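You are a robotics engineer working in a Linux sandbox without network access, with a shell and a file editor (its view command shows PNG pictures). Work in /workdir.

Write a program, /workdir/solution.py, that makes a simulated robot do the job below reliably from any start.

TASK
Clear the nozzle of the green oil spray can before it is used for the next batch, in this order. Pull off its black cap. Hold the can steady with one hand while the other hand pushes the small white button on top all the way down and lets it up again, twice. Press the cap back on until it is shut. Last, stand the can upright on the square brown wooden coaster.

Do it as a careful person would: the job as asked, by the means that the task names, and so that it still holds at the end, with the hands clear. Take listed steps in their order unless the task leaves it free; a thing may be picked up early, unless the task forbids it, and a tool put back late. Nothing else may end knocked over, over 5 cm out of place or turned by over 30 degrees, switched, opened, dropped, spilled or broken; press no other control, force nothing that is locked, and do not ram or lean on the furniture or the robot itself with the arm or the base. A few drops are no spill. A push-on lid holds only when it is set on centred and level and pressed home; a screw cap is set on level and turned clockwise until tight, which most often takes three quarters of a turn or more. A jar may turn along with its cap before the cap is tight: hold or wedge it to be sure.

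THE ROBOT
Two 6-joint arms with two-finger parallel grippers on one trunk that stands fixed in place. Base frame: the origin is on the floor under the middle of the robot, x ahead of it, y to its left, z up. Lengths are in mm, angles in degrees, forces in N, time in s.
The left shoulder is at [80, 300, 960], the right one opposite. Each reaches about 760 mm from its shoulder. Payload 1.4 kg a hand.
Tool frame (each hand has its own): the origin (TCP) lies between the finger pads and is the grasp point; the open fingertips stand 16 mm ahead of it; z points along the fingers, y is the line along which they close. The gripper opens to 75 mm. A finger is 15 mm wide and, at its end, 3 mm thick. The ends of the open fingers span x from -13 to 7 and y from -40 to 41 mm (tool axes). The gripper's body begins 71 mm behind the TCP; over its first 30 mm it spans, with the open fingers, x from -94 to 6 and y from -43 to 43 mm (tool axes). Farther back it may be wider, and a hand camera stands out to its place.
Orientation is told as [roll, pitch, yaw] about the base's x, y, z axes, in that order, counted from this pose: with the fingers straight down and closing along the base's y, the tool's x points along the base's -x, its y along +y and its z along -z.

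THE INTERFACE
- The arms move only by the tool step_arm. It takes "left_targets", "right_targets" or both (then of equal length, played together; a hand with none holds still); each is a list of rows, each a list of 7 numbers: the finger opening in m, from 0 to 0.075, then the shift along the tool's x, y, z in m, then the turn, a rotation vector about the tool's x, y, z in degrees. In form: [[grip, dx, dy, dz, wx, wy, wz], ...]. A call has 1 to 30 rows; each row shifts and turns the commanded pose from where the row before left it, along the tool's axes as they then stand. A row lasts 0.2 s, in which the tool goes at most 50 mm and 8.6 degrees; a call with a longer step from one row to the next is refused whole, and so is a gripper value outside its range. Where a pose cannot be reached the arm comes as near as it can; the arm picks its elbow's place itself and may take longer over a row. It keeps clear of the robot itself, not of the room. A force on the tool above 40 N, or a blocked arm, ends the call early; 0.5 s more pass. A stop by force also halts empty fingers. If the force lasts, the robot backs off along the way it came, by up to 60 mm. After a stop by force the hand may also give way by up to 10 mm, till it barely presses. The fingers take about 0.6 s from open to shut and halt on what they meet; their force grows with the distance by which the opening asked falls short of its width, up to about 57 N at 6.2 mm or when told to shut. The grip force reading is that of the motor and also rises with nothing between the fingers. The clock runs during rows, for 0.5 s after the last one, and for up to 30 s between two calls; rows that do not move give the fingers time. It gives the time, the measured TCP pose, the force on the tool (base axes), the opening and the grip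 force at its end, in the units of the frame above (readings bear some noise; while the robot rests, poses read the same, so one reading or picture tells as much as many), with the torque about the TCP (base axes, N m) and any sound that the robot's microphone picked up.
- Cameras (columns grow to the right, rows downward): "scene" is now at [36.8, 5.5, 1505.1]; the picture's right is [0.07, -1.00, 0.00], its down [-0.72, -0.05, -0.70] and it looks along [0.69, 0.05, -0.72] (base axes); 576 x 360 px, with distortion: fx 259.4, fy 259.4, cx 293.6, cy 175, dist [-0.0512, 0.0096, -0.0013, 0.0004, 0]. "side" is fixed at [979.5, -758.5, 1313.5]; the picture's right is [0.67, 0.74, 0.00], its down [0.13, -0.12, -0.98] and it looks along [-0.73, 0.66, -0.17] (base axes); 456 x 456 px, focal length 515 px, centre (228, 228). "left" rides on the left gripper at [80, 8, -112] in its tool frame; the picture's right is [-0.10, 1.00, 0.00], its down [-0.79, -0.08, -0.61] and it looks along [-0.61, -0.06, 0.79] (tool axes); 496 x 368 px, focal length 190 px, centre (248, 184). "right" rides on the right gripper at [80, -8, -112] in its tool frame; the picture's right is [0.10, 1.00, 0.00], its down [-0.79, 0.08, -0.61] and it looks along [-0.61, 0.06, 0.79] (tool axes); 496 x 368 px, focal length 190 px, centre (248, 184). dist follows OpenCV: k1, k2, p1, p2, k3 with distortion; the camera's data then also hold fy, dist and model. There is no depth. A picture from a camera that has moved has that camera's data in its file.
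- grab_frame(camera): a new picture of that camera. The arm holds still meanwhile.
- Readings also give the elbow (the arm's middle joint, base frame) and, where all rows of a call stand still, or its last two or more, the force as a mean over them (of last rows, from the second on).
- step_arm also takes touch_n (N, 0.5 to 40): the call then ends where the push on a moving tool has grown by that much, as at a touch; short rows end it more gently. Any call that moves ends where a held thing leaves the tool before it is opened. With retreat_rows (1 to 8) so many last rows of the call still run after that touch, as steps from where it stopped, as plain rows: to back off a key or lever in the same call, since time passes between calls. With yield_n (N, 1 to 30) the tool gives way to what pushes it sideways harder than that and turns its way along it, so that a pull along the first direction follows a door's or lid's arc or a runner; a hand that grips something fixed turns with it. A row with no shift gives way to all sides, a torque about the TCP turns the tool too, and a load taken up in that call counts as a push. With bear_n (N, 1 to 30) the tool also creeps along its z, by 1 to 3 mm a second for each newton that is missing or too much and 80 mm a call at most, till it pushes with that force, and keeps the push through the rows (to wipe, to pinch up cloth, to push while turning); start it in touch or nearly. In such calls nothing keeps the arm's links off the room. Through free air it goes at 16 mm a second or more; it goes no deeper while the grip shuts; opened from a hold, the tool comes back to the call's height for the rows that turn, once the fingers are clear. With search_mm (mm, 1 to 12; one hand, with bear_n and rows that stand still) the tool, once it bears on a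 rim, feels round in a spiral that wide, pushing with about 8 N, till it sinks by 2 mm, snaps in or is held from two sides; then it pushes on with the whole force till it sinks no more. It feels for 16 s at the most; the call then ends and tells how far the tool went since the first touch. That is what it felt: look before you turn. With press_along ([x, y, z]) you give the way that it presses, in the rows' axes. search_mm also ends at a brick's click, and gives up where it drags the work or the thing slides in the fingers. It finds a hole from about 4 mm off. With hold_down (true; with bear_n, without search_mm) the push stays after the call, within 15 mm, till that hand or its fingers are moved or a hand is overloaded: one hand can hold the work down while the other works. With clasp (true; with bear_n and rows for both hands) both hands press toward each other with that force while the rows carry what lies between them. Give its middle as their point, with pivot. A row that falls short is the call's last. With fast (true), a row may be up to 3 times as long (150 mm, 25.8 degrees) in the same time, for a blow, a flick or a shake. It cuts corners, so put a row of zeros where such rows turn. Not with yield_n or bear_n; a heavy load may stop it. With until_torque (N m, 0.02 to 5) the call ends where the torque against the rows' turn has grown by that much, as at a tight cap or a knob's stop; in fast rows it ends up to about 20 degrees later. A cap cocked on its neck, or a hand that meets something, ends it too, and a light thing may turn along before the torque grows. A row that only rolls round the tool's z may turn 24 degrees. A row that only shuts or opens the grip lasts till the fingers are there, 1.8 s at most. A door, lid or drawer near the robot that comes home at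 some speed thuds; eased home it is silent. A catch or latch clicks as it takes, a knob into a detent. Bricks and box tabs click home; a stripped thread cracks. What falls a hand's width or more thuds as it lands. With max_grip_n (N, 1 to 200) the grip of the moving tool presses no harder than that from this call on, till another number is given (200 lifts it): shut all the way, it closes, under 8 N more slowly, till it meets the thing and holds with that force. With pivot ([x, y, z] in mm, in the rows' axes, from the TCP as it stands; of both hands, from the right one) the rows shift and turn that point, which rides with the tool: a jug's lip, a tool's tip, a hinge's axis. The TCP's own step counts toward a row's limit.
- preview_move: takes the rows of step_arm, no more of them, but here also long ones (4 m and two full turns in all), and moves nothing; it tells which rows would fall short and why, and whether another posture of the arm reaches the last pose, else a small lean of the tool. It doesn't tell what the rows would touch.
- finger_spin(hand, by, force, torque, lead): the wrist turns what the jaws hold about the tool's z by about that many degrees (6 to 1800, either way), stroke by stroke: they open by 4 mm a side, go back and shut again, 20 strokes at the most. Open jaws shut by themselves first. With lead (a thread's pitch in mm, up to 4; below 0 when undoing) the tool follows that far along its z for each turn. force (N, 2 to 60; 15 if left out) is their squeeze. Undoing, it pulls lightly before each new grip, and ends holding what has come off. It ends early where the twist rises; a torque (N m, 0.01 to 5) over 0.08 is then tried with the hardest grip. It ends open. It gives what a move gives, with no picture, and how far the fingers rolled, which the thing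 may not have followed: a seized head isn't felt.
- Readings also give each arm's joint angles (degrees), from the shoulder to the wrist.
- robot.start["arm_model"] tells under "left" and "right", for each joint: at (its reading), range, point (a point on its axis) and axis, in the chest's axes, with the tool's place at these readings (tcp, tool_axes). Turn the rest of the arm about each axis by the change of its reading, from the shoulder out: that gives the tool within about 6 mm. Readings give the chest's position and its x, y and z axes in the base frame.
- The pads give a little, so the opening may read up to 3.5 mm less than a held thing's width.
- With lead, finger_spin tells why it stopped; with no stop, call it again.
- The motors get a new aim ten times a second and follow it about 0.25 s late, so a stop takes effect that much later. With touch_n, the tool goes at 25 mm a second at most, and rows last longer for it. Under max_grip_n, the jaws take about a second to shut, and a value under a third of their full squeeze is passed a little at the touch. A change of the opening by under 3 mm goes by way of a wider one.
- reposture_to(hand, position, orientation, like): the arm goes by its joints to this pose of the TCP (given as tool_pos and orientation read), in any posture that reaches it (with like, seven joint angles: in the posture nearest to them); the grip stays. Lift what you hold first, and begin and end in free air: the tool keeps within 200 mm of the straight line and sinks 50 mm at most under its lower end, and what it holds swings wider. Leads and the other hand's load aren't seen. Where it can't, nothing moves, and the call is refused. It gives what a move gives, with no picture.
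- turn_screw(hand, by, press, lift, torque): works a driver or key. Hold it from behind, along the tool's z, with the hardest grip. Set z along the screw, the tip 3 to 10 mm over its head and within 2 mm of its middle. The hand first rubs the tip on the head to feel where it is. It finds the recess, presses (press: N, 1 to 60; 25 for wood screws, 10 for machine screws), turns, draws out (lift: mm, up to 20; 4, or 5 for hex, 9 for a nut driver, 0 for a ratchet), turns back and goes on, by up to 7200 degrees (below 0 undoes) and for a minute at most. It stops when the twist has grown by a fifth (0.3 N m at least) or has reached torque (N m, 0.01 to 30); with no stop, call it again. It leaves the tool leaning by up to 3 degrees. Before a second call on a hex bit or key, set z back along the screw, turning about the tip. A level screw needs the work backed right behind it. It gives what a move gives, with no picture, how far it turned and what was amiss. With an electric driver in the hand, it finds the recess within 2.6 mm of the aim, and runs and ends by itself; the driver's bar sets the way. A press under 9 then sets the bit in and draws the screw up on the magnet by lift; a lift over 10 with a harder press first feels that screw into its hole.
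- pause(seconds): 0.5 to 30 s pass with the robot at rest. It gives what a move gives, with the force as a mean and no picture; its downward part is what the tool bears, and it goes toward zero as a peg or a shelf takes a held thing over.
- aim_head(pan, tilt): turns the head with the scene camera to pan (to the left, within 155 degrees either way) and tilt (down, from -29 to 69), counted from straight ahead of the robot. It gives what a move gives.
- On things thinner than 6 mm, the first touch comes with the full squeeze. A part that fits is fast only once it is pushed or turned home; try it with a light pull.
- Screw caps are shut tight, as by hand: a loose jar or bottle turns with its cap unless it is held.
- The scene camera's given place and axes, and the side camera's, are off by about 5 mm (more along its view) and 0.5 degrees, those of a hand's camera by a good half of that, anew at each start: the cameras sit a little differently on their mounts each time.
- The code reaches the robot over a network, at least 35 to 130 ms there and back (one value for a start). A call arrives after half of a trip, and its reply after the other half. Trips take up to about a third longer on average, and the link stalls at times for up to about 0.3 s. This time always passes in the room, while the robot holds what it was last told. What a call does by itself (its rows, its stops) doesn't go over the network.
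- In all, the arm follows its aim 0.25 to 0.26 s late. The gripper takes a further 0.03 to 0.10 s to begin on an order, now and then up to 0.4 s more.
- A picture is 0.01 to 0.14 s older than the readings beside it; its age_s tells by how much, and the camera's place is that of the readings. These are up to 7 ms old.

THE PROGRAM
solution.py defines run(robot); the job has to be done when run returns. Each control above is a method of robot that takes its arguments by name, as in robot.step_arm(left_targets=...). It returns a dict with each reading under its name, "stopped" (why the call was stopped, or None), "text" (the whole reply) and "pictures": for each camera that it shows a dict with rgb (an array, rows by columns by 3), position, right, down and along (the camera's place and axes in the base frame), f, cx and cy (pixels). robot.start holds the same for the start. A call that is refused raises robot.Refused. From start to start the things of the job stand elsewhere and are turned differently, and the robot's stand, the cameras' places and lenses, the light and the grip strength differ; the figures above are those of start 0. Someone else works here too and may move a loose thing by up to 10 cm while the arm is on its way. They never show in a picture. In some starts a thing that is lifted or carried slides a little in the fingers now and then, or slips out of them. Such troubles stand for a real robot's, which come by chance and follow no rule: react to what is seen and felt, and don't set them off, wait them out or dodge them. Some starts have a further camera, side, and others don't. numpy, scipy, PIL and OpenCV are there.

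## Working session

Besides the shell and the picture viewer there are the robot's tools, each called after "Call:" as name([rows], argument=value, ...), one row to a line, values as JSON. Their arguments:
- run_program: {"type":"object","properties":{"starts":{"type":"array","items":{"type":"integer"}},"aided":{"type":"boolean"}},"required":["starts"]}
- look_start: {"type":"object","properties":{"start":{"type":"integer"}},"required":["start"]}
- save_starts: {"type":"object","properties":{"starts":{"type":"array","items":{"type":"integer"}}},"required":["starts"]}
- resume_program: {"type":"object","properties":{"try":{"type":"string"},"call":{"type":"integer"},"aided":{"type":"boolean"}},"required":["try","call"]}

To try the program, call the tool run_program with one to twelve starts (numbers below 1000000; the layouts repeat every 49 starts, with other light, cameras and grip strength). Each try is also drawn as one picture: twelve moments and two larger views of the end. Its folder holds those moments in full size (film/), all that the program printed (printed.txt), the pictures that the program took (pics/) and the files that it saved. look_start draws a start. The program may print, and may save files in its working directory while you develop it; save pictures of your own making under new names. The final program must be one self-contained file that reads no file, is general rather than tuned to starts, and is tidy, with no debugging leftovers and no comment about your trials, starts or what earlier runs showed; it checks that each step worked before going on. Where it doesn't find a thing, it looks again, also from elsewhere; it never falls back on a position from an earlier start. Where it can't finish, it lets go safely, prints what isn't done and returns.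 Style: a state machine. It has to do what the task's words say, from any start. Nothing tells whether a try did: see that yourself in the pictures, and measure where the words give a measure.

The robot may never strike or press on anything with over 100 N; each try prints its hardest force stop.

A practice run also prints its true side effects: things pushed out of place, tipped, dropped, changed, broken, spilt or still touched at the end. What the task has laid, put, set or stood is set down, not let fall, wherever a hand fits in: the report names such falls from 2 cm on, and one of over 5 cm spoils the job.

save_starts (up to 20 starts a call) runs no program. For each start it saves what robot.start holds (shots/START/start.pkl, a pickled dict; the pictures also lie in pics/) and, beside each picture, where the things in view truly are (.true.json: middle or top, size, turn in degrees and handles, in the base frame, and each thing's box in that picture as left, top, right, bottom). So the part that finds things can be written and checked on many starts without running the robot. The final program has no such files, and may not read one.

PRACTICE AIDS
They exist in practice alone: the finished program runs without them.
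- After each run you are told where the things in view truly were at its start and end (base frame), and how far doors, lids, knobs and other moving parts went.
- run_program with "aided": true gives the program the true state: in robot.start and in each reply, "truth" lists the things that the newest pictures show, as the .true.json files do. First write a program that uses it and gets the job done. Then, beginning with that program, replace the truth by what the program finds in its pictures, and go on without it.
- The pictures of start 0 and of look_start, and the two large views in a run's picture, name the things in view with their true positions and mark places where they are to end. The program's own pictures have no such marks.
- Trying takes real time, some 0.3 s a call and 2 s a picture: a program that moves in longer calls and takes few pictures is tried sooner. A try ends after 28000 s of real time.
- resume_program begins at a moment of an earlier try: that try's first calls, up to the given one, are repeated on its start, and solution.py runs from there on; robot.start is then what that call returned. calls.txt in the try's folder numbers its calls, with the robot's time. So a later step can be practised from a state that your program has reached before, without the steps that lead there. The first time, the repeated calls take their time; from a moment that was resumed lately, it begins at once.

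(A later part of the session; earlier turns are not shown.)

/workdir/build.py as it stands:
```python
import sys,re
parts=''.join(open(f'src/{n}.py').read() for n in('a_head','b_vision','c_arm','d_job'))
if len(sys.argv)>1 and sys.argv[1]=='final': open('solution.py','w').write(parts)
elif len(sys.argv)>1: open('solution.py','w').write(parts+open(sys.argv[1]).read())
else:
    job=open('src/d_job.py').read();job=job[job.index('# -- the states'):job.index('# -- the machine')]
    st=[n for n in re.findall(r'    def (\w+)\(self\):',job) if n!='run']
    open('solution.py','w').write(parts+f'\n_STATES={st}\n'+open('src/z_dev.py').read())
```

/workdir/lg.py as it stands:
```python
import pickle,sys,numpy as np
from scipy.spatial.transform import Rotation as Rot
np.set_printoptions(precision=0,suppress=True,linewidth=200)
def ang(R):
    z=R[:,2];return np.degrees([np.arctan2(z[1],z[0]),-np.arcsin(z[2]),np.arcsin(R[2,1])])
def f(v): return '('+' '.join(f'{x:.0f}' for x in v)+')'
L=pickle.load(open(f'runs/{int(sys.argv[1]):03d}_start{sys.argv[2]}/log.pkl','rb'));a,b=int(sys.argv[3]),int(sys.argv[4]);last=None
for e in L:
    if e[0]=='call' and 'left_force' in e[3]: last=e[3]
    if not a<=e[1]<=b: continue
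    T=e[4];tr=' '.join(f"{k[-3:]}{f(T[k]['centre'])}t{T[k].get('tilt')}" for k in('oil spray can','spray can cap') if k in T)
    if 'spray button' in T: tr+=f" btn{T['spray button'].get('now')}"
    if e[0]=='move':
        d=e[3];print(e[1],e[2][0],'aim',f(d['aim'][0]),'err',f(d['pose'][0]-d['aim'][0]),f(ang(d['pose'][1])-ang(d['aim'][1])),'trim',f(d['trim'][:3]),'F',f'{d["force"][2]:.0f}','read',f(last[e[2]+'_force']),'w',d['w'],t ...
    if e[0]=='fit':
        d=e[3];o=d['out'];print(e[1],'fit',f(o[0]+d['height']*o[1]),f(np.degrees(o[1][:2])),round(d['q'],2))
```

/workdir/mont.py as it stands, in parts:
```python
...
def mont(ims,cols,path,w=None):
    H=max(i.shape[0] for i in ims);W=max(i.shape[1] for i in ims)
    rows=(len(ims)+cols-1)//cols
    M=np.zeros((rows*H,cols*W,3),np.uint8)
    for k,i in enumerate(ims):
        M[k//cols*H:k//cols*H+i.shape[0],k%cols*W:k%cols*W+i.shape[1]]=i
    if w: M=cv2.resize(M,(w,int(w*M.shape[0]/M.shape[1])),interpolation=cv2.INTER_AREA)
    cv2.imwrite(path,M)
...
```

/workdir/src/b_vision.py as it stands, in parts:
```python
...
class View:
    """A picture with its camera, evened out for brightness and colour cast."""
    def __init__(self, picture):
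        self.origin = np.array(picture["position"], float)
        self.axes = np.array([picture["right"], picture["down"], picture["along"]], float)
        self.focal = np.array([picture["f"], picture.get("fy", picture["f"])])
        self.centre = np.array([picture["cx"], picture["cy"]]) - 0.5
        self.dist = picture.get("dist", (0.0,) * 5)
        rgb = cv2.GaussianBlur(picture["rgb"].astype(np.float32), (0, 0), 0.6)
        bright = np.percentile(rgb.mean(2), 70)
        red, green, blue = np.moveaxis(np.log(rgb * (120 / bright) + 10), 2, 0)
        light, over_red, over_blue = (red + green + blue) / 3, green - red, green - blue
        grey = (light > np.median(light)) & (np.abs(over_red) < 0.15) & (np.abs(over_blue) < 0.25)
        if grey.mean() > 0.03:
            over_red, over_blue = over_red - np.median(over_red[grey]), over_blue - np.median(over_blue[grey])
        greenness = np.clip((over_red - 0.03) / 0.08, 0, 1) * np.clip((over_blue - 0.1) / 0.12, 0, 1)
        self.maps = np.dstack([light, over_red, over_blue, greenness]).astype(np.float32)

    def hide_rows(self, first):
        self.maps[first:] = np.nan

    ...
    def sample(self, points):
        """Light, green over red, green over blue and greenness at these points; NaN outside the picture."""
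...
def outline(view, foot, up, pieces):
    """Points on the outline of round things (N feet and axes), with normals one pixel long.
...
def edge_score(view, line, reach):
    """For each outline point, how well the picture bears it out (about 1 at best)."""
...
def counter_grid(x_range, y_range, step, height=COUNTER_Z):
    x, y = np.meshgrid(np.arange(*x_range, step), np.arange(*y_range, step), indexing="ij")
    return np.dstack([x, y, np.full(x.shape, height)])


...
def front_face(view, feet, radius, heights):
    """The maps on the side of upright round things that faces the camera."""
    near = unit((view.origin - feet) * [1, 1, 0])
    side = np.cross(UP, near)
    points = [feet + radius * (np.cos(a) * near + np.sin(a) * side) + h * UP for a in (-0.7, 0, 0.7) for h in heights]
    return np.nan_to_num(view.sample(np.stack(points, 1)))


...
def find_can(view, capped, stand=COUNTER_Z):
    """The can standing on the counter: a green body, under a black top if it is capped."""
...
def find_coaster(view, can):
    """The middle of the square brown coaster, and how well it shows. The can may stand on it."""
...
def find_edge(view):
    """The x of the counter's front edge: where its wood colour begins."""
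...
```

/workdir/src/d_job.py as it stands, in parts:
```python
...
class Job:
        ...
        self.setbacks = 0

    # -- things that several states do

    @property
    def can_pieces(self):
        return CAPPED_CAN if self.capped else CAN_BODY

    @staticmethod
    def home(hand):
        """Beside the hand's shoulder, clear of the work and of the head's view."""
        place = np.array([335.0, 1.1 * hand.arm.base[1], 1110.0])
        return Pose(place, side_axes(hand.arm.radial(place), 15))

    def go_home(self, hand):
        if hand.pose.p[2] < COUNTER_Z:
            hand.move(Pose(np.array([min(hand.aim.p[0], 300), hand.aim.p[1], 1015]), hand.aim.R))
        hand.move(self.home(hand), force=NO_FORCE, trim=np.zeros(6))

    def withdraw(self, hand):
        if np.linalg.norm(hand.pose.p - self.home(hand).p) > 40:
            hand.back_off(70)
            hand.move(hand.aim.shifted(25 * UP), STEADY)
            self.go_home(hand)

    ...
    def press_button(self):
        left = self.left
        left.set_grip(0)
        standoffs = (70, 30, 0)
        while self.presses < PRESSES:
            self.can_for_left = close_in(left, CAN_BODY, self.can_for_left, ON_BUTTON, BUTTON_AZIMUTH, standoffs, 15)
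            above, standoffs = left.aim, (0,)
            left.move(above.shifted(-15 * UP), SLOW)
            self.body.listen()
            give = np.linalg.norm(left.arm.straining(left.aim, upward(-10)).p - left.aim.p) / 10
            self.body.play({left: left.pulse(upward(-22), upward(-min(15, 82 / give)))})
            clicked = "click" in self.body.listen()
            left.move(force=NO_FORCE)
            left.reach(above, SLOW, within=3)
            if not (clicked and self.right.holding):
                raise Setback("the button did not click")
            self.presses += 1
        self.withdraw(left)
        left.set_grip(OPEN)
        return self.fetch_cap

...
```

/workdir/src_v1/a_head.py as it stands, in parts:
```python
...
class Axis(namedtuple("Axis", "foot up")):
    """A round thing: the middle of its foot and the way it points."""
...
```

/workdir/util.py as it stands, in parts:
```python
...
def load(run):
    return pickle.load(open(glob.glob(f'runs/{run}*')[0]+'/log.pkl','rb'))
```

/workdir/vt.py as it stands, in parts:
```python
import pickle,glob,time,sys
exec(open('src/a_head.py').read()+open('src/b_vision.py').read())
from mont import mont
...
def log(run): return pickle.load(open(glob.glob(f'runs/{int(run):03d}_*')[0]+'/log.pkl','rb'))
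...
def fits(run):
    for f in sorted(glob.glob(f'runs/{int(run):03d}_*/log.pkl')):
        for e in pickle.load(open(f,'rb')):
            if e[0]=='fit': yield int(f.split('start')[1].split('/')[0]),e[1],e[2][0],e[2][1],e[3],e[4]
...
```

Call:
resume_program(try="runs/022_start32", call=109, aided=true)

```text
start 32: the program ran to its end; ended at 160 s after 20 calls; force stops 0; side effects: oil spray is still touched; oil spray button is still touched; picture: runs/025_start32/film.png
truly, at the start (base frame, mm): oil spray can middle [550.0, -139.0, 1016.0], turned 25.0 degrees; wooden coaster middle [584.0, -301.0, 944.0], turned 78.0 degrees; spray can cap middle [550.0, -139.0, 1104.0], turned 25.0 degrees; right baking cupboard door middle [468.0, -446.0, 525.0], turned to 0.0 degrees (shut 0.0, open 108.0)
truly, at the end (base frame, mm): oil spray can middle [459.0, 85.0, 1016.0], turned 61.0 degrees; spray button middle [459.0, 85.0, 1101.0], slid to -0.0 (shut 0.0, open 3.0); wooden coaster middle [584.0, -301.0, 944.0], turned 78.0 degrees; spray can cap middle [463.0, 229.0, 971.0], turned 82.0 degrees; side plate middle [800.0, -25.0, 950.0], turned -90.0 degrees; cooling rack middle [820.0, 300.0, 949.0], turned -90.0 degrees
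truly, parts that move: right baking cupboard door turns from 0 (shut) to 108 (open) degrees: 0 at the start, 0 to 0 on the way, 0 at the end; spray button slides from 0 (shut) to 3 (open) mm: -0 at the start, -0 to -0 on the way, -0 at the end
14 btn -0.0 stopped in row 8 (left hand): the force on the tool changed by as much as was asked; the commanded pose now lies on the row's line, as far along as the tool got 5.1 [-3.8  0.8 -1.5] [-1.8, 0.8, 0.4] ['heard: click']
17 btn -0.0 stopped in row 10 (left hand): the force on the tool changed by as much as was asked; the commanded pose now lies on the row's line, as far along as the tool got 6.3 [ 0.1  1.1 -1.8] [-0.9, 0.1, -0.1] ['heard: click']
20 btn -0.0 stopped in row 12 (left hand): the force on the tool changed by as much as was asked; the commanded pose now lies on the row's line, as far along as the tool got 7.6 [ 3.7  1.  -3.2] [-1.0, -0.4, 0.0] ['heard: click']
23 btn -0.0 stopped in row 12 (left hand): the force on the tool changed by as much as was asked; the commanded pose now lies on the row's line, as far along as the tool got 7.9 [ 0.  -0.3 -3.8] [-1.6, 0.2, 1.9] ['heard: click']
```

```bash
cd /workdir && sed -i 's/left.pulse(upward(-22), /left.pulse(upward(-24), /' src/d_job.py && python build.py
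```

```text
(no output)
```

Call:
run_program(starts=[103,104,105,106,107,108,109,110,111,112,114,115], aided=true)

```text
start 103: the program ran to its end; ended at 264 s after 214 calls; force stops 0; side effects: none; picture: runs/026_start103/film.png
truly, at the start (base frame, mm): oil spray can middle [583.0, 135.0, 1016.0], turned -60.0 degrees; wooden coaster middle [661.0, -75.0, 944.0], turned 141.0 degrees; spray can cap middle [583.0, 135.0, 1104.0], turned -60.0 degrees; right baking cupboard door middle [518.0, -346.0, 525.0], turned to 0.0 degrees (shut 0.0, open 108.0)
truly, at the end (base frame, mm): oil spray can middle [660.0, -74.0, 1025.0], turned -40.0 degrees; wooden coaster middle [661.0, -75.0, 944.0], turned 141.0 degrees; spray can cap middle [660.0, -74.0, 1113.0], turned -38.0 degrees
truly, parts that move: right baking cupboard door turns from 0 (shut) to 108 (open) degrees: 0 at the start, 0 to 0 on the way, 0 at the end; spray button slides from 0 (shut) to 3 (open) mm: -0 at the start, -0 to 2.2 on the way, -0 at the end
Done.

start 104: the program ran to its end; ended at 294 s after 250 calls; force stops 0; side effects: none; picture: runs/026_start104/film.png
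truly, at the start (base frame, mm): oil spray can middle [506.0, 13.0, 1016.0], turned -82.0 degrees; wooden coaster middle [585.0, -300.0, 944.0], turned 63.0 degrees; right baking cupboard door middle [468.0, -446.0, 525.0], turned to 0.0 degrees (shut 0.0, open 108.0); spray can cap middle [506.0, 13.0, 1104.0], turned -82.0 degrees
truly, at the end (base frame, mm): oil spray can middle [588.0, -298.0, 1025.0], turned -67.0 degrees; spray button middle [588.0, -298.0, 1110.0], slid to -0.0 (shut 0.0, open 3.0); wooden coaster middle [586.0, -300.0, 944.0], turned 63.0 degrees; spray can cap middle [588.0, -298.0, 1113.0], turned -66.0 degrees
truly, parts that move: right baking cupboard door turns from 0 (shut) to 108 (open) degrees: 0 at the start, 0 to 0 on the way, 0 at the end; spray button slides from 0 (shut) to 3 (open) mm: -0 at the start, -0 to 2.9 on the way, -0 at the end; top drawer slides from 0 (shut) to 615 (open) mm: 0 at the start, 0 to 0 on the way, 0 at the end; kettle switch turns from 0 (shut) to 14 (open) degrees: 0 at the start, 0 to 0 on the way, 0 at the end
Done.

start 105: the program ran to its end; ended at 275 s after 227 calls; force stops 0; side effects: none; picture: runs/026_start105/film.png
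truly, at the start (base frame, mm): oil spray can middle [463.0, -118.0, 1016.0], turned 73.0 degrees; wooden coaster middle [423.0, -263.0, 944.0], turned 26.0 degrees; spray can cap middle [463.0, -118.0, 1104.0], turned 73.0 degrees
truly, at the end (base frame, mm): oil spray can middle [423.0, -263.0, 1025.0], turned 100.0 degrees; wooden coaster middle [423.0, -263.0, 944.0], turned 26.0 degrees; spray can cap middle [423.0, -263.0, 1113.0], turned 98.0 degrees
truly, parts that move: kitchen scale tare button slides from 0 (shut) to 2 (open) mm: -0 at the start, -0 to -0 on the way, -0 at the end; spray button slides from 0 (shut) to 3 (open) mm: -0 at the start, -0 to 3 on the way, -0 at the end; top drawer slides from 0 (shut) to 615 (open) mm: 0 at the start, 0 to 0 on the way, 0 at the end
Done.

start 106: the program ran to its end; ended at 254 s after 204 calls; force stops 0; side effects: none; picture: runs/026_start106/film.png
truly, at the start (base frame, mm): oil spray can middle [595.0, 150.0, 1016.0], turned -14.0 degrees; wooden coaster middle [660.0, -148.0, 944.0], turned 46.0 degrees; spray can cap middle [595.0, 150.0, 1104.0], turned -14.0 degrees; right baking cupboard door middle [518.0, -346.0, 525.0], turned to 0.0 degrees (shut 0.0, open 108.0)
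truly, at the end (base frame, mm): oil spray can middle [656.0, -144.0, 1025.0], turned 1.0 degrees; spray button middle [656.0, -144.0, 1110.0], slid to -0.0 (shut 0.0, open 3.0); wooden coaster middle [660.0, -148.0, 944.0], turned 46.0 degrees; spray can cap middle [656.0, -144.0, 1113.0], turned 1.0 degrees
truly, parts that move: right baking cupboard door turns from 0 (shut) to 108 (open) degrees: 0 at the start, 0 to 0 on the way, 0 at the end; spray button slides from 0 (shut) to 3 (open) mm: -0 at the start, -0 to 2.8 on the way, -0 at the end; kitchen scale tare button slides from 0 (shut) to 2 (open) mm: -0 at the start, -0 to -0 on the way, -0 at the end
Done.

start 107: the program ran to its end; ended at 284 s after 248 calls; force stops 0; side effects: none; picture: runs/026_start107/film.png
truly, at the start (base frame, mm): oil spray can middle [673.0, 70.0, 1016.0], turned -31.0 degrees; wooden coaster middle [546.0, -200.0, 944.0], turned 68.0 degrees; right baking cupboard door middle [518.0, -346.0, 525.0], turned to 0.0 degrees (shut 0.0, open 108.0)
truly, at the end (base frame, mm): oil spray can middle [537.0, -200.0, 1025.0], turned 13.0 degrees; wooden coaster middle [546.0, -200.0, 944.0], turned 68.0 degrees; spray can cap middle [537.0, -200.0, 1113.0], turned 11.0 degrees
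truly, parts that move: right baking cupboard door turns from 0 (shut) to 108 (open) degrees: 0 at the start, 0 to 0 on the way, 0 at the end; kitchen scale tare button slides from 0 (shut) to 2 (open) mm: -0 at the start, -0 to -0 on the way, -0 at the end; spray button slides from 0 (shut) to 3 (open) mm: -0 at the start, -0 to 3 on the way, -0 at the end
Done.

start 108: the program ran to its end; ended at 237 s after 197 calls; force stops 0; side effects: none; picture: runs/026_start108/film.png
truly, at the start (base frame, mm): oil spray can middle [592.0, -116.0, 1016.0], turned -8.0 degrees; wooden coaster middle [474.0, -108.0, 944.0], turned -161.0 degrees
truly, at the end (base frame, mm): oil spray can middle [469.0, -108.0, 1025.0], turned 30.0 degrees; wooden coaster middle [474.0, -108.0, 944.0], turned -161.0 degrees; spray can cap middle [469.0, -108.0, 1113.0], turned 28.0 degrees; measuring jug middle [715.0, -540.0, 1012.0], turned -70.0 degrees
truly, parts that move: kitchen scale tare button slides from 0 (shut) to 2 (open) mm: -0 at the start, -0 to -0 on the way, -0 at the end; spray button slides from 0 (shut) to 3 (open) mm: -0 at the start, -0 to 3 on the way, -0 at the end; top drawer slides from 0 (shut) to 615 (open) mm: 0 at the start, 0 to 0 on the way, 0 at the end
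Done.

start 109: the program ran to its end; ended at 239 s after 205 calls; force stops 0; side effects: none; picture: runs/026_start109/film.png
truly, at the start (base frame, mm): oil spray can middle [472.0, 54.0, 1016.0], turned 133.0 degrees; wooden coaster middle [515.0, -220.0, 944.0], turned -48.0 degrees; spray can cap middle [472.0, 54.0, 1104.0], turned 133.0 degrees
truly, at the end (base frame, mm): oil spray can middle [509.0, -210.0, 1025.0], turned 148.0 degrees; wooden coaster middle [515.0, -220.0, 944.0], turned -48.0 degrees; spray can cap middle [509.0, -210.0, 1113.0], turned 144.0 degrees
truly, parts that move: spray button slides from 0 (shut) to 3 (open) mm: -0 at the start, -0 to 2.4 on the way, -0 at the end; top drawer slides from 0 (shut) to 615 (open) mm: 0 at the start, 0 to 0 on the way, 0 at the end
Done.

start 110: the program ran to its end; ended at 263 s after 225 calls; force stops 0; side effects: none; picture: runs/026_start110/film.png
truly, at the start (base frame, mm): oil spray can middle [536.0, 198.0, 1016.0], turned -110.0 degrees; wooden coaster middle [562.0, -228.0, 944.0], turned -69.0 degrees; spray can cap middle [536.0, 198.0, 1104.0], turned -110.0 degrees; right baking cupboard door middle [518.0, -346.0, 525.0], turned to 0.0 degrees (shut 0.0, open 108.0)
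truly, at the end (base frame, mm): oil spray can middle [558.0, -224.0, 1025.0], turned -97.0 degrees; wooden coaster middle [562.0, -228.0, 944.0], turned -69.0 degrees; spray can cap middle [558.0, -224.0, 1113.0], turned -94.0 degrees
truly, parts that move: right baking cupboard door turns from 0 (shut) to 108 (open) degrees: 0 at the start, 0 to 0 on the way, 0 at the end; spray button slides from 0 (shut) to 3 (open) mm: -0 at the start, -0 to 3 on the way, -0 at the end
Done.

start 111: the program ran to its end; ended at 244 s after 206 calls; force stops 0; side effects: none; picture: runs/026_start111/film.png
truly, at the start (base frame, mm): oil spray can middle [580.0, 110.0, 1016.0], turned -25.0 degrees; wooden coaster middle [592.0, -111.0, 944.0], turned 166.0 degrees; spray can cap middle [580.0, 110.0, 1104.0], turned -25.0 degrees; right baking cupboard door middle [518.0, -446.0, 525.0], turned to 0.0 degrees (shut 0.0, open 108.0)
truly, at the end (base frame, mm): oil spray can middle [595.0, -107.0, 1025.0], turned -9.0 degrees; wooden coaster middle [592.0, -111.0, 944.0], turned 166.0 degrees; spray can cap middle [595.0, -107.0, 1113.0], turned -10.0 degrees
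truly, parts that move: right baking cupboard door turns from 0 (shut) to 108 (open) degrees: 0 at the start, 0 to 0 on the way, 0 at the end; spray button slides from 0 (shut) to 3 (open) mm: -0 at the start, -0 to 2.2 on the way, -0 at the end; top drawer slides from 0 (shut) to 615 (open) mm: 0 at the start, 0 to 0 on the way, 0 at the end
#32 coaster moved [ 585.3 -108.   940. ] [583.3 -78.  940. ]
Done.

start 112: the program ran to its end; ended at 62 s after 58 calls; force stops 0; side effects: none; picture: runs/026_start112/film.png
truly, at the start (base frame, mm): oil spray can middle [463.0, -78.0, 1016.0], turned 51.0 degrees; wooden coaster middle [430.0, -198.0, 944.0], turned -8.0 degrees; spray can cap middle [463.0, -78.0, 1104.0], turned 51.0 degrees
truly, at the end (base frame, mm): oil spray can middle [463.0, -78.0, 1016.0], turned 51.0 degrees; wooden coaster middle [430.0, -198.0, 944.0], turned -8.0 degrees; spray can cap middle [463.0, -78.0, 1104.0], turned 51.0 degrees; measuring jug middle [715.0, -540.0, 1012.0], turned -70.0 degrees
#8 survey Setback: the can or the coaster is not to be seen
#16 survey Setback: the can or the coaster is not to be seen
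#24 survey Setback: the can or the coaster is not to be seen
#32 survey Setback: the can or the coaster is not to be seen
#40 survey Setback: the can or the coaster is not to be seen
#48 survey Setback: the can or the coaster is not to be seen
#56 survey Setback: the can or the coaster is not to be seen
Not done: pressing the button twice, shutting the cap, standing the can on the coaster

start 114: the program ran to its end; ended at 301 s after 253 calls; force stops 0; side effects: none; picture: runs/026_start114/film.png
truly, at the start (base frame, mm): oil spray can middle [492.0, 29.0, 1016.0], turned 98.0 degrees; wooden coaster middle [539.0, -251.0, 944.0], turned -5.0 degrees; spray can cap middle [492.0, 29.0, 1104.0], turned 98.0 degrees; right baking cupboard door middle [468.0, -446.0, 525.0], turned to 0.0 degrees (shut 0.0, open 108.0)
truly, at the end (base frame, mm): oil spray can middle [539.0, -252.0, 1025.0], turned 117.0 degrees; wooden coaster middle [539.0, -251.0, 944.0], turned -5.0 degrees; spray can cap middle [539.0, -252.0, 1113.0], turned 112.0 degrees
truly, parts that move: right baking cupboard door turns from 0 (shut) to 108 (open) degrees: 0 at the start, 0 to 0 on the way, 0 at the end; spray button slides from 0 (shut) to 3 (open) mm: -0 at the start, -0 to 3 on the way, -0 at the end; top drawer slides from 0 (shut) to 615 (open) mm: 0 at the start, 0 to 0 on the way, 0 at the end
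Done.

start 115: the program ran to its end; ended at 204 s after 166 calls; force stops 0; side effects: none; picture: runs/026_start115/film.png
truly, at the start (base frame, mm): oil spray can middle [425.0, 105.0, 1016.0], turned 81.0 degrees; wooden coaster middle [583.0, -131.0, 944.0], turned 93.0 degrees; spray can cap middle [425.0, 105.0, 1104.0], turned 81.0 degrees
truly, at the end (base frame, mm): oil spray can middle [583.0, -129.0, 1025.0], turned 81.0 degrees; wooden coaster middle [583.0, -131.0, 944.0], turned 93.0 degrees; spray can cap middle [583.0, -129.0, 1113.0], turned 81.0 degrees; measuring jug middle [715.0, -490.0, 1012.0], turned -70.0 degrees
truly, parts that move: spray button slides from 0 (shut) to 3 (open) mm: -0 at the start, -0 to 3 on the way, -0 at the end; top drawer slides from 0 (shut) to 615 (open) mm: 0 at the start, 0 to 0 on the way, 0 at the end; kitchen scale tare button slides from 0 (shut) to 2 (open) mm: -0 at the start, -0 to -0 on the way, -0 at the end
Done.
```

```bash
cd /workdir && cat > t13.py <<'E'
exec(open('vt.py').read())
ims=[]
L=pickle.load(open('runs/026_start112/log.pkl','rb'))
for e in [e for e in L if e[0]=='scene'][:3]:
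    p=e[2][1];v=View(p);a,qa=find_can(v,False);b,qb=find_can(v,True);c,qc=find_coaster(v,a.foot)
    print(e[1],a.foot,qa,qb,c,qc,find_edge(v))
    ims.append(cv2.resize(p['rgb'][:,:,::-1],None,fx=1.5,fy=1.5,interpolation=cv2.INTER_CUBIC))
L=pickle.load(open('runs/026_start111/log.pkl','rb'))
ims.append(cv2.resize([e for e in L if e[0]=='scene' and e[1]==32][0][2][1]['rgb'][:,:,::-1],None,fx=1.5,fy=1.5,interpolation=cv2.INTER_CUBIC))
mont(ims,2,'v/a.png',1700)
E
python t13.py
```

```text
4 [465.5 -78.  940. ] 0.6045824289321899 0.6589395403862 [339.3 -98.6 940. ] 0.007267422042787075 (354.0, 0.09232441335916519)
6 [463.5 -79.5 940. ] 0.5076131820678711 0.5766711831092834 [334.7 -77.3 940. ] 0.002131846034899354 (354.0, 0.0642130970954895)
8 [466.  -78.5 940. ] 0.6740432977676392 0.7121661305427551 [ 429.3 -213.3  940. ] 0.09109274297952652 (352.0, 0.16721703112125397)
```

View /workdir/v/a.png

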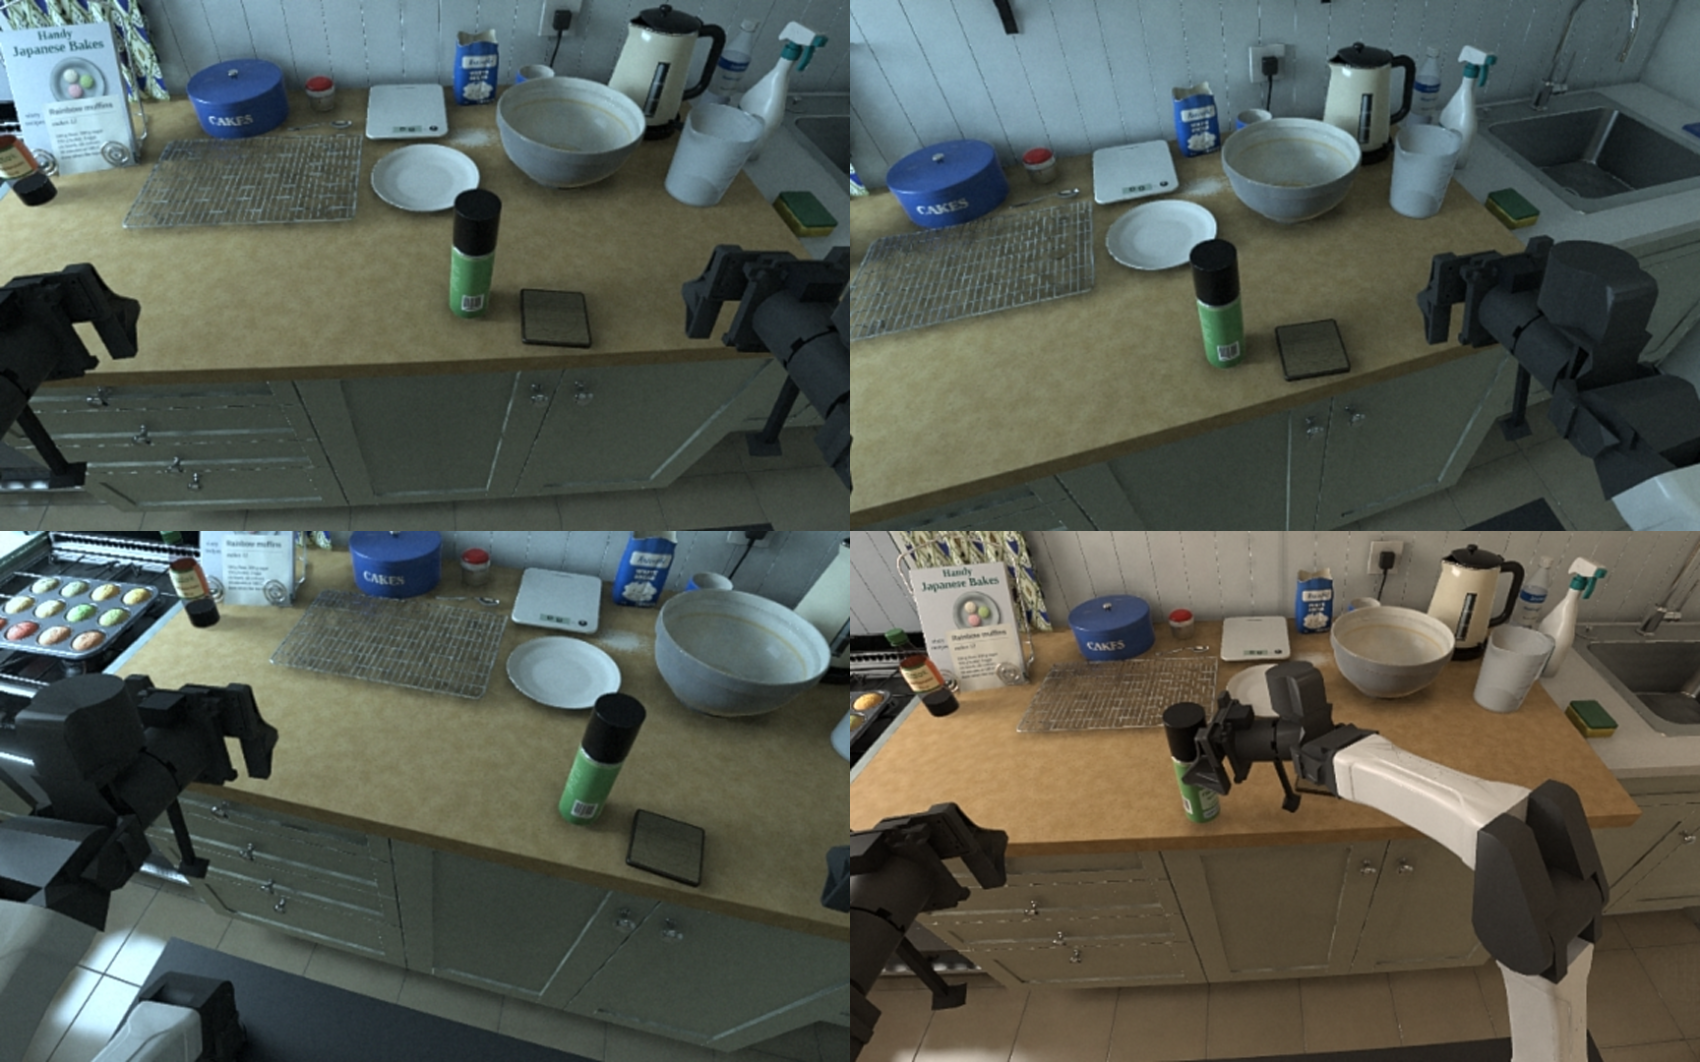

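Call:
save_starts(starts=[112,200,201,202,203,204,205,206,207,208,209,210,211,212,213,214,215,216,217,218])

```text
shots/112: start.pkl, pics/000_scene.true.json, pics/000_right.true.json, pics/000_left.true.json, pics/000_side.true.json
shots/200: start.pkl, pics/000_scene.true.json, pics/000_right.true.json, pics/000_left.true.json, pics/000_side.true.json
shots/201: start.pkl, pics/000_scene.true.json, pics/000_right.true.json, pics/000_left.true.json, pics/000_side.true.json
shots/202: start.pkl, pics/000_scene.true.json, pics/000_right.true.json, pics/000_left.true.json, pics/000_side.true.json
shots/203: start.pkl, pics/000_scene.true.json, pics/000_right.true.json, pics/000_left.true.json, pics/000_side.true.json
shots/204: start.pkl, pics/000_scene.true.json, pics/000_right.true.json, pics/000_left.true.json, pics/000_side.true.json
shots/205: start.pkl, pics/000_scene.true.json, pics/000_right.true.json, pics/000_left.true.json, pics/000_side.true.json
shots/206: start.pkl, pics/000_scene.true.json, pics/000_right.true.json, pics/000_left.true.json, pics/000_side.true.json
shots/207: start.pkl, pics/000_scene.true.json, pics/000_right.true.json, pics/000_left.true.json, pics/000_side.true.json
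shots/208: start.pkl, pics/000_scene.true.json, pics/000_right.true.json, pics/000_left.true.json, pics/000_side.true.json
shots/209: start.pkl, pics/000_scene.true.json, pics/000_right.true.json, pics/000_left.true.json, pics/000_side.true.json
shots/210: start.pkl, pics/000_scene.true.json, pics/000_right.true.json, pics/000_left.true.json, pics/000_side.true.json
shots/211: start.pkl, pics/000_scene.true.json, pics/000_right.true.json, pics/000_left.true.json, pics/000_side.true.json
shots/212: start.pkl, pics/000_scene.true.json, pics/000_right.true.json, pics/000_left.true.json, pics/000_side.true.json
shots/213: start.pkl, pics/000_scene.true.json, pics/000_right.true.json, pics/000_left.true.json, pics/000_side.true.json
shots/214: start.pkl, pics/000_scene.true.json, pics/000_right.true.json, pics/000_left.true.json, pics/000_side.true.json
shots/215: start.pkl, pics/000_scene.true.json, pics/000_right.true.json, pics/000_left.true.json, pics/000_side.true.json
shots/216: start.pkl, pics/000_scene.true.json, pics/000_right.true.json, pics/000_left.true.json, pics/000_side.true.json
shots/217: start.pkl, pics/000_scene.true.json, pics/000_right.true.json, pics/000_left.true.json, pics/000_side.true.json
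shots/218: start.pkl, pics/000_scene.true.json, pics/000_right.true.json, pics/000_left.true.json, pics/000_side.true.json
```

```bash
cd /workdir && ls shots/112 shots/112/pics; cat t6.py | head -30; python -c "
import json;print(json.load(open('shots/112/pics/000_scene.true.json')))" | cut -c1-700
```

```text
shots/112:
pics
start.pkl

shots/112/pics:
000_left.json
000_left.png
000_left.true.json
000_right.json
000_right.png
000_right.true.json
000_scene.json
000_scene.png
000_scene.true.json
000_side.json
000_side.png
000_side.true.json
exec(open('vt.py').read())
import json
for e in log(13):
    if e[0]=='scene':
        p=e[2][1];v=View(p);T=e[4];k=np.array(T['wooden coaster']['centre']);co,q=find_coaster(v,find_can(v)[0].foot);print(e[1],(co-k)[:2],round(q,2))
o=[]
for s in range(60):
    p=pickle.load(open(f'shots/{s}/start.pkl','rb'))['pictures']['scene'];v=View(p)
    T={t['name']:np.array(t['centre']) for t in json.load(open(f'shots/{s}/pics/000_scene.true.json'))['things']}
    can=find_can(v)[0].foot;co,q=find_coaster(v,can);o.append((round(np.linalg.norm((co-T['wooden coaster']-can+T['oil spray can'])[:2])),round(q,2)))
print(o)
{'time_s': 0.0, 'things': [{'name': 'oil spray can', 'centre': [463.0, -78.0, 1016.0], 'size': [56.0, 56.0, 152.0], 'yaw': 51.0, 'tilt': 0, 'foot_top_z': [940.0, 1092.0], 'box': [323, 167, 358, 219]}, {'name': 'wooden coaster', 'centre': [430.0, -198.0, 944.0], 'size': [94.0, 94.0, 9.0], 'yaw': -8.0, 'tilt': 0, 'foot_top_z': [940.0, 949.0], 'box': [372, 200, 421, 245]}, {'name': 'spray can cap', 'centre': [463.0, -78.0, 1104.0], 'size': [58.0, 57.0, 62.0], 'yaw': 51.0, 'tilt': 0, 'foot_top_z': [1073.0, 1135.0], 'box': [329, 129, 364, 177]}]}
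```

```bash
cd /workdir && cat > t14.py <<'E'
exec(open('vt.py').read())
import json,os
def raw(p):
    rgb=cv2.GaussianBlur(p['rgb'].astype(np.float32),(0,0),0.6);bright=np.percentile(rgb.mean(2),70)
    r,g,b=np.moveaxis(np.log(rgb*(120/bright)+10),2,0);return (r+g+b)/3,g-r,g-b
def old(l,a,b):
    grey=(l>np.median(l))&(np.abs(a)<0.15)&(np.abs(b)<0.25)
    return (np.median(a[grey]),np.median(b[grey])) if grey.mean()>0.03 else (0,0)
def new(l,a,b):
    br=l>np.median(l);a,b=a[br],b[br]
    warmth=b-a;green=a+b
    ok=green<np.percentile(green,60)
    lo,hi=np.percentile(warmth[ok],(10,45))
    g=ok&(warmth>lo)&(warmth<hi)
    return np.median(a[g]),np.median(b[g])
rows=[]
for s in sorted(map(int,os.listdir('shots'))):
    p=pickle.load(open(f'shots/{s}/start.pkl','rb'))['pictures']['scene'];v=View(p)
    T={t['name']:np.array(t['centre']) for t in json.load(open(f'shots/{s}/pics/000_scene.true.json'))['things']}
    l,a,b=raw(p);v.maps=np.dstack([l,a,b,l]).astype(np.float32)
    wood=np.nanmedian(v.sample(counter_grid((520,620),(-300,300),10).reshape(-1,3)),1)
    co=np.nanmedian(v.sample(T['wooden coaster']+counter_grid((-30,31),(-30,31),6,5).reshape(-1,3)),1)
    rows.append([s,*wood[:3],*(co-wood)[:3],*(wood[1:3]-old(l,a,b)),*(wood[1:3]-new(l,a,b))])
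R=np.array(rows)
print('cols: wood l,a,b | coaster-wood l,a,b | wood after old | after new')
for q in (0,5,50,95,100): print(q,np.percentile(R[:,1:],q,0))
print(R[R[:,0]==112]);print(R[np.argsort(-R[:,7])[:5]])
E
python t14.py
```

```text
cols: wood l,a,b | coaster-wood l,a,b | wood after old | after new
0 [ 4.5  -0.27  0.24 -0.76  0.02 -0.11 -0.23  0.13 -0.25  0.3 ]
5 [ 4.56 -0.23  0.27 -0.61  0.03 -0.09 -0.2   0.27 -0.23  0.31]
50 [ 4.74 -0.17  0.34 -0.39  0.05 -0.06 -0.19  0.29 -0.2   0.32]
95 [ 4.92 -0.1   0.41 -0.29  0.07 -0.02 -0.15  0.31 -0.18  0.35]
100 [ 4.99  0.    0.43 -0.25  0.07 -0.02 -0.06  0.33 -0.17  0.38]
[[112.     4.89   0.     0.25  -0.68   0.06  -0.06  -0.06   0.13  -0.21   0.33]]
[[112.     4.89   0.     0.25  -0.68   0.06  -0.06  -0.06   0.13  -0.21   0.33]
 [ 15.     4.8   -0.09   0.27  -0.47   0.06  -0.08  -0.13   0.23  -0.2    0.32]
 [ 16.     4.97  -0.15   0.33  -0.52   0.02  -0.02  -0.14   0.24  -0.17   0.31]
 [213.     4.89  -0.1    0.27  -0.38   0.05  -0.06  -0.15   0.26  -0.19   0.3 ]
 [  7.     4.99  -0.16   0.38  -0.6    0.05  -0.09  -0.15   0.29  -0.17   0.32]]
```

```bash
cd /workdir && python - <<'E'
p='src/b_vision.py';s=open(p).read()
old=s[s.index('        grey = (light > np.median'):s.index('        greenness = np.clip')]
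new='''        grey = self.grey_pixels(light, over_blue - over_red, over_blue + over_red)
        over_red, over_blue = over_red - np.median(over_red[grey]), over_blue - np.median(over_blue[grey])
'''
s=s.replace(old,new)
s=s.replace('''    def hide_rows(''','''    @staticmethod
    def grey_pixels(light, warmth, green):
        """Walls and crockery: bright, less green than the can, and colder than the wood without being blue."""
        chosen = light >= np.median(light)
        chosen &= green <= np.percentile(green[chosen], 60)
        cold, warm = np.percentile(warmth[chosen], (10, 45))
        return chosen & (warmth >= cold) & (warmth <= warm)

    def hide_rows(''')
open(p,'w').write(s)
E
cat > t15.py <<'E'
exec(open('vt.py').read())
import collections
G={};exec(open('src/a_head.py').read()+open('src_v1/b_vision.py').read(),G)
st=collections.defaultdict(list)
for run in (22,26):
  for s,n,cam,p,d,T in fits(run):
    a=Axis(*d['out']);row=[]
    for V in (G['View'],View):
        v=V(p);v.maps[250:]=np.nan
        l=outline(v,a.foot[None],a.up[None],d['pieces']);iv=np.isfinite(v.sample(l.points)[0,0])
        q=edge_score(v,l,1.5)[0].sum()/max(iv.sum(),30)
        m=front_face(v,a.foot[None],28,(95,105,115))
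        row+=[q,np.median(m[1]),np.median(m[2]),np.nanmean(v.maps[...,3])]
    st[(d['state'],len(d['pieces']),cam)].append(row+[s,n])
for k,r in st.items():
    r=np.array(r);print(k,len(r),'q old',np.percentile(r[:,0],(0,5,50)),'new',np.percentile(r[:,4],(0,5,50)),'dq',np.percentile(r[:,4]-r[:,0],(0,5,95)),'g-r',np.percentile(r[:,5],(0,50)),'g-b',np.percentile(r[:,6],(0,50)),'greenshare',r[:,7].max().round(2))
E
python t15.py
cat > t6.py <<'E'
exec(open('vt.py').read())
import json,os
o=[]
for s in sorted(map(int,os.listdir('shots'))):
    p=pickle.load(open(f'shots/{s}/start.pkl','rb'))['pictures']['scene'];v=View(p)
    T={t['name']:np.array(t['centre']) for t in json.load(open(f'shots/{s}/pics/000_scene.true.json'))['things']}
    can,qa=find_can(v,False);_,qb=find_can(v,True);can=can.foot;co,q=find_coaster(v,can);e,qe=find_edge(v)
    o.append((s,np.linalg.norm((co-T['wooden coaster']-can+T['oil spray can'])[:2]),q,qa,qb,qe,min(abs(e+8-x) for x in (355,402,450,500))))
o=np.array(o);print('relerr qco qbare qcap qedge edgeerr');print(np.percentile(o[:,1:],(0,5,50,95,100),0));print(o[np.argsort(o[:,2])[:5]])
E
python t6.py
```

```text
('bring_can', 5, 'right') 137 q old [0.49 0.5  0.63] new [0.48 0.49 0.63] dq [-0.03 -0.02  0.  ] g-r [0.12 0.21] g-b [0.29 0.44] greenshare 0.15
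('hold_can', 5, 'right') 66 q old [0.53 0.55 0.63] new [0.53 0.55 0.63] dq [-0.01 -0.01  0.01] g-r [0.12 0.19] g-b [0.28 0.39] greenshare 0.15
('pull_cap', 5, 'left') 66 q old [0.48 0.57 0.64] new [0.48 0.56 0.64] dq [-0.01 -0.01  0.  ] g-r [0.   0.31] g-b [0.   0.37] greenshare 0.07
('park_cap', 3, 'left') 76 q old [0.53 0.57 0.72] new [0.53 0.57 0.72] dq [-0.01 -0.    0.  ] g-r [-0.04  0.  ] g-b [0. 0.] greenshare 0.04
('press_button', 3, 'left') 120 q old [0.54 0.56 0.62] new [0.53 0.55 0.62] dq [-0.02 -0.01  0.  ] g-r [0.   0.27] g-b [0.   0.32] greenshare 0.08
('fetch_cap', 3, 'left') 83 q old [0.67 0.7  0.83] new [0.67 0.7  0.83] dq [-0. -0.  0.] g-r [-0.2  0. ] g-b [-0.02  0.  ] greenshare 0.04
('shut_cap', 3, 'left') 57 q old [0.57 0.58 0.63] new [0.56 0.58 0.63] dq [-0.02 -0.01  0.  ] g-r [0. 0.] g-b [0. 0.] greenshare 0.04
('stand_can', 5, 'right') 219 q old [0.4  0.46 0.58] new [0.39 0.45 0.57] dq [-0.03 -0.02  0.  ] g-r [0.08 0.23] g-b [0.26 0.42] greenshare 0.15
relerr qco qbare qcap qedge edgeerr
[[ 0.36  0.28  0.53  0.61  0.2   0.  ]
 [ 0.85  0.4   0.58  0.64  0.21  0.  ]
 [ 2.67  0.57  0.63  0.69  0.23  3.  ]
 [ 6.9   0.7   0.67  0.73  0.24 11.05]
 [11.86  0.77  0.68  0.73  0.25 14.  ]]
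[[ 14.    11.86   0.28   0.64   0.69   0.2    1.  ]
 [ 59.     3.7    0.37   0.57   0.66   0.21   1.  ]
 [  8.     6.85   0.37   0.59   0.64   0.22   6.  ]
 [218.     1.97   0.38   0.67   0.72   0.21   4.  ]
 [  7.     2.64   0.4    0.67   0.71   0.2    5.  ]]
```

```bash
cd /workdir && cat > t16.py <<'E'
exec(open('vt.py').read())
# jumps of things with no hand near, and scores of looks for the coaster while carrying
for f in sorted(glob.glob('runs/02[0-9]_*/log.pkl')):
    L=pickle.load(open(f,'rb'));prev={};out=[];sc=[]
    for e in L:
        if e[0]=='call' and 'left_tool_pos' in e[3]:
            for k,t in e[4].items():
                c=np.array(t['centre']);d=min(np.linalg.norm(c-e[3][h+'_tool_pos']) for h in('left','right'))
                if k in prev and np.linalg.norm(c-prev[k])>12 and d>125 and 'door' not in k: out.append((e[1],k,prev[k],c,round(d)))
                prev[k]=c
        if e[0]=='scene' and e[3]['state'] in('stand_can',) and f>'runs/026':
            k=np.array(e[4]['wooden coaster']['centre']);co,q=find_coaster(View(e[2][1]),k);sc.append('%d/%.2f'%(np.linalg.norm((co-k)[:2]),q))
    if out or sc: print(f[5:-8],out[:3],sc)
E
python t16.py
```

```text
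026_start103 [] ['117/0.19', '42/0.21', '2/0.38']
026_start104 [] ['15/0.58', '14/0.12', '14/0.31', '13/0.43', '14/0.51']
026_start105 [] ['9/0.15', '545/0.12', '7/0.25', '8/0.49']
026_start106 [] ['148/0.13', '9/0.18', '6/0.40']
026_start107 [] ['5/0.17', '12/0.24', '4/0.56']
026_start108 [] ['595/0.11', '5/0.23', '5/0.53']
026_start109 [] ['6/0.28', '623/0.10', '5/0.21', '6/0.44']
026_start110 [] ['7/0.15', '64/0.21', '6/0.27', '8/0.45']
026_start111 [] ['50/0.13', '8/0.39', '5/0.48']
026_start114 [] ['10/0.32', '77/0.19', '7/0.27', '10/0.52', '10/0.51']
026_start115 [] ['44/0.11', '7/0.25', '5/0.42']
```

```bash
cd /workdir && python lg.py 22 2 188 205 | cut -c1-170; cat > t17.py <<'E'
exec(open('vt.py').read())
import json
from scipy.spatial.transform import Rotation as Rot
# true slides: change of the thing's place in the hand between successive calls while gripped
for f in sorted(glob.glob('runs/02[0-9]_*/log.pkl')):
    L=pickle.load(open(f,'rb'));out=[];prev={}
    s=int(f.split('start')[1].split('/')[0]);T0={t['name']:np.array(t['centre']) for t in json.load(open(f'shots/{s%49}/pics/000_scene.true.json'))['things']}
    first=[e for e in L if e[0]=='scene'][0][4]
    d0=np.linalg.norm(np.array(first['oil spray can']['centre'])-T0['oil spray can'])
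    for e in L:
        if e[0]!='move': continue
        d=e[3];h=e[2]
        k='spray can cap' if h=='left' and d['state'] in('park_cap','fetch_cap','shut_cap') else 'oil spray can' if d['state'] in('bring_can','stand_can') else None
        if k and k in e[4] and 48<d['w']<62:
            z=e[4][k]['centre'][2]-d['pose'][0][2]
            if h in prev and abs(z-prev[h])>7: out.append((e[1],d['state'],round(z-prev[h]),e[4][k]['tilt']))
            prev[h]=z
        else: prev.pop(h,None)
    if out or d0>3: print(f[5:-8],round(d0),out[:6])
E
python t17.py
```

```text
188 r aim (434 34 1077) err (-1 -1 1) (-0 -0 0) trim (-1 -2 -4) F 3 read (-2 -0 -2) w 54.2 can(432 26 1039)t1 cap(433 27 1128)t1 btn-0.0
190 r aim (459 -50 1077) err (2 0 0) (0 0 0) trim (-1 -2 -4) F 3 read (3 3 -1) w 54.2 can(458 -56 1038)t2 cap(461 -56 1126)t2 btn-0.0
191 fit (460 -52 1074) (2 -1) 0.47
192 r aim (459 -50 1077) err (2 -0 0) (0 0 0) trim (-1 -2 -4) F 3 read (3 3 -1) w 54.2 can(458 -56 1038)t2 cap(461 -56 1126)t2 btn-0.0
194 r aim (484 -135 1077) err (3 -1 1) (-0 -0 -0) trim (-1 -2 -4) F 3 read (3 2 -2) w 54.2 can(485 -139 1040)t2 cap(487 -141 1128)t2 btn-0.0
195 fit (484 -138 1073) (-1 -2) 0.49
196 r aim (489 -128 1083) err (-0 -5 6) (-0 -1 -1) trim (-1 -2 -4) F 3 read (-0 -1 -2) w 54.2 can(490 -138 1050)t4 cap(486 -142 1138)t4 btn-0.0
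197 fit (486 -135 1083) (-5 -3) 0.45
198 r aim (489 -128 1083) err (-0 -5 6) (-0 -1 -1) trim (-1 -2 -4) F 3 read (1 -0 -0) w 54.2 can(490 -138 1050)t4 cap(486 -142 1138)t4 btn-0.0
199 r aim (489 -128 1083) err (-1 0 1) (0 -0 -0) trim (-1 2 -9) F 3 read (-1 -1 0) w 54.2 can(489 -133 1046)t3 cap(486 -138 1134)t3 btn-0.0
201 r aim (514 -212 1083) err (-3 2 -6) (0 1 0) trim (-1 2 -9) F 3 read (-4 0 -4) w 54.2 can(511 -212 1039)t4 cap(510 -218 1127)t4 btn-0.0
202 fit (508 -213 1071) (-3 -4) 0.44
203 r aim (514 -212 1083) err (-3 1 -6) (0 1 0) trim (-1 2 -9) F 3 read (-4 0 -2) w 54.2 can(511 -212 1039)t4 cap(510 -218 1128)t4 btn-0.0
204 r aim (514 -212 1083) err (-0 1 2) (-0 -0 -0) trim (2 1 -4) F 3 read (-5 0 -4) w 54.2 can(514 -213 1046)t4 cap(512 -219 1135)t4 btn-0.0
020_start24 0 [(32, 'bring_can', -18, 3)]
```

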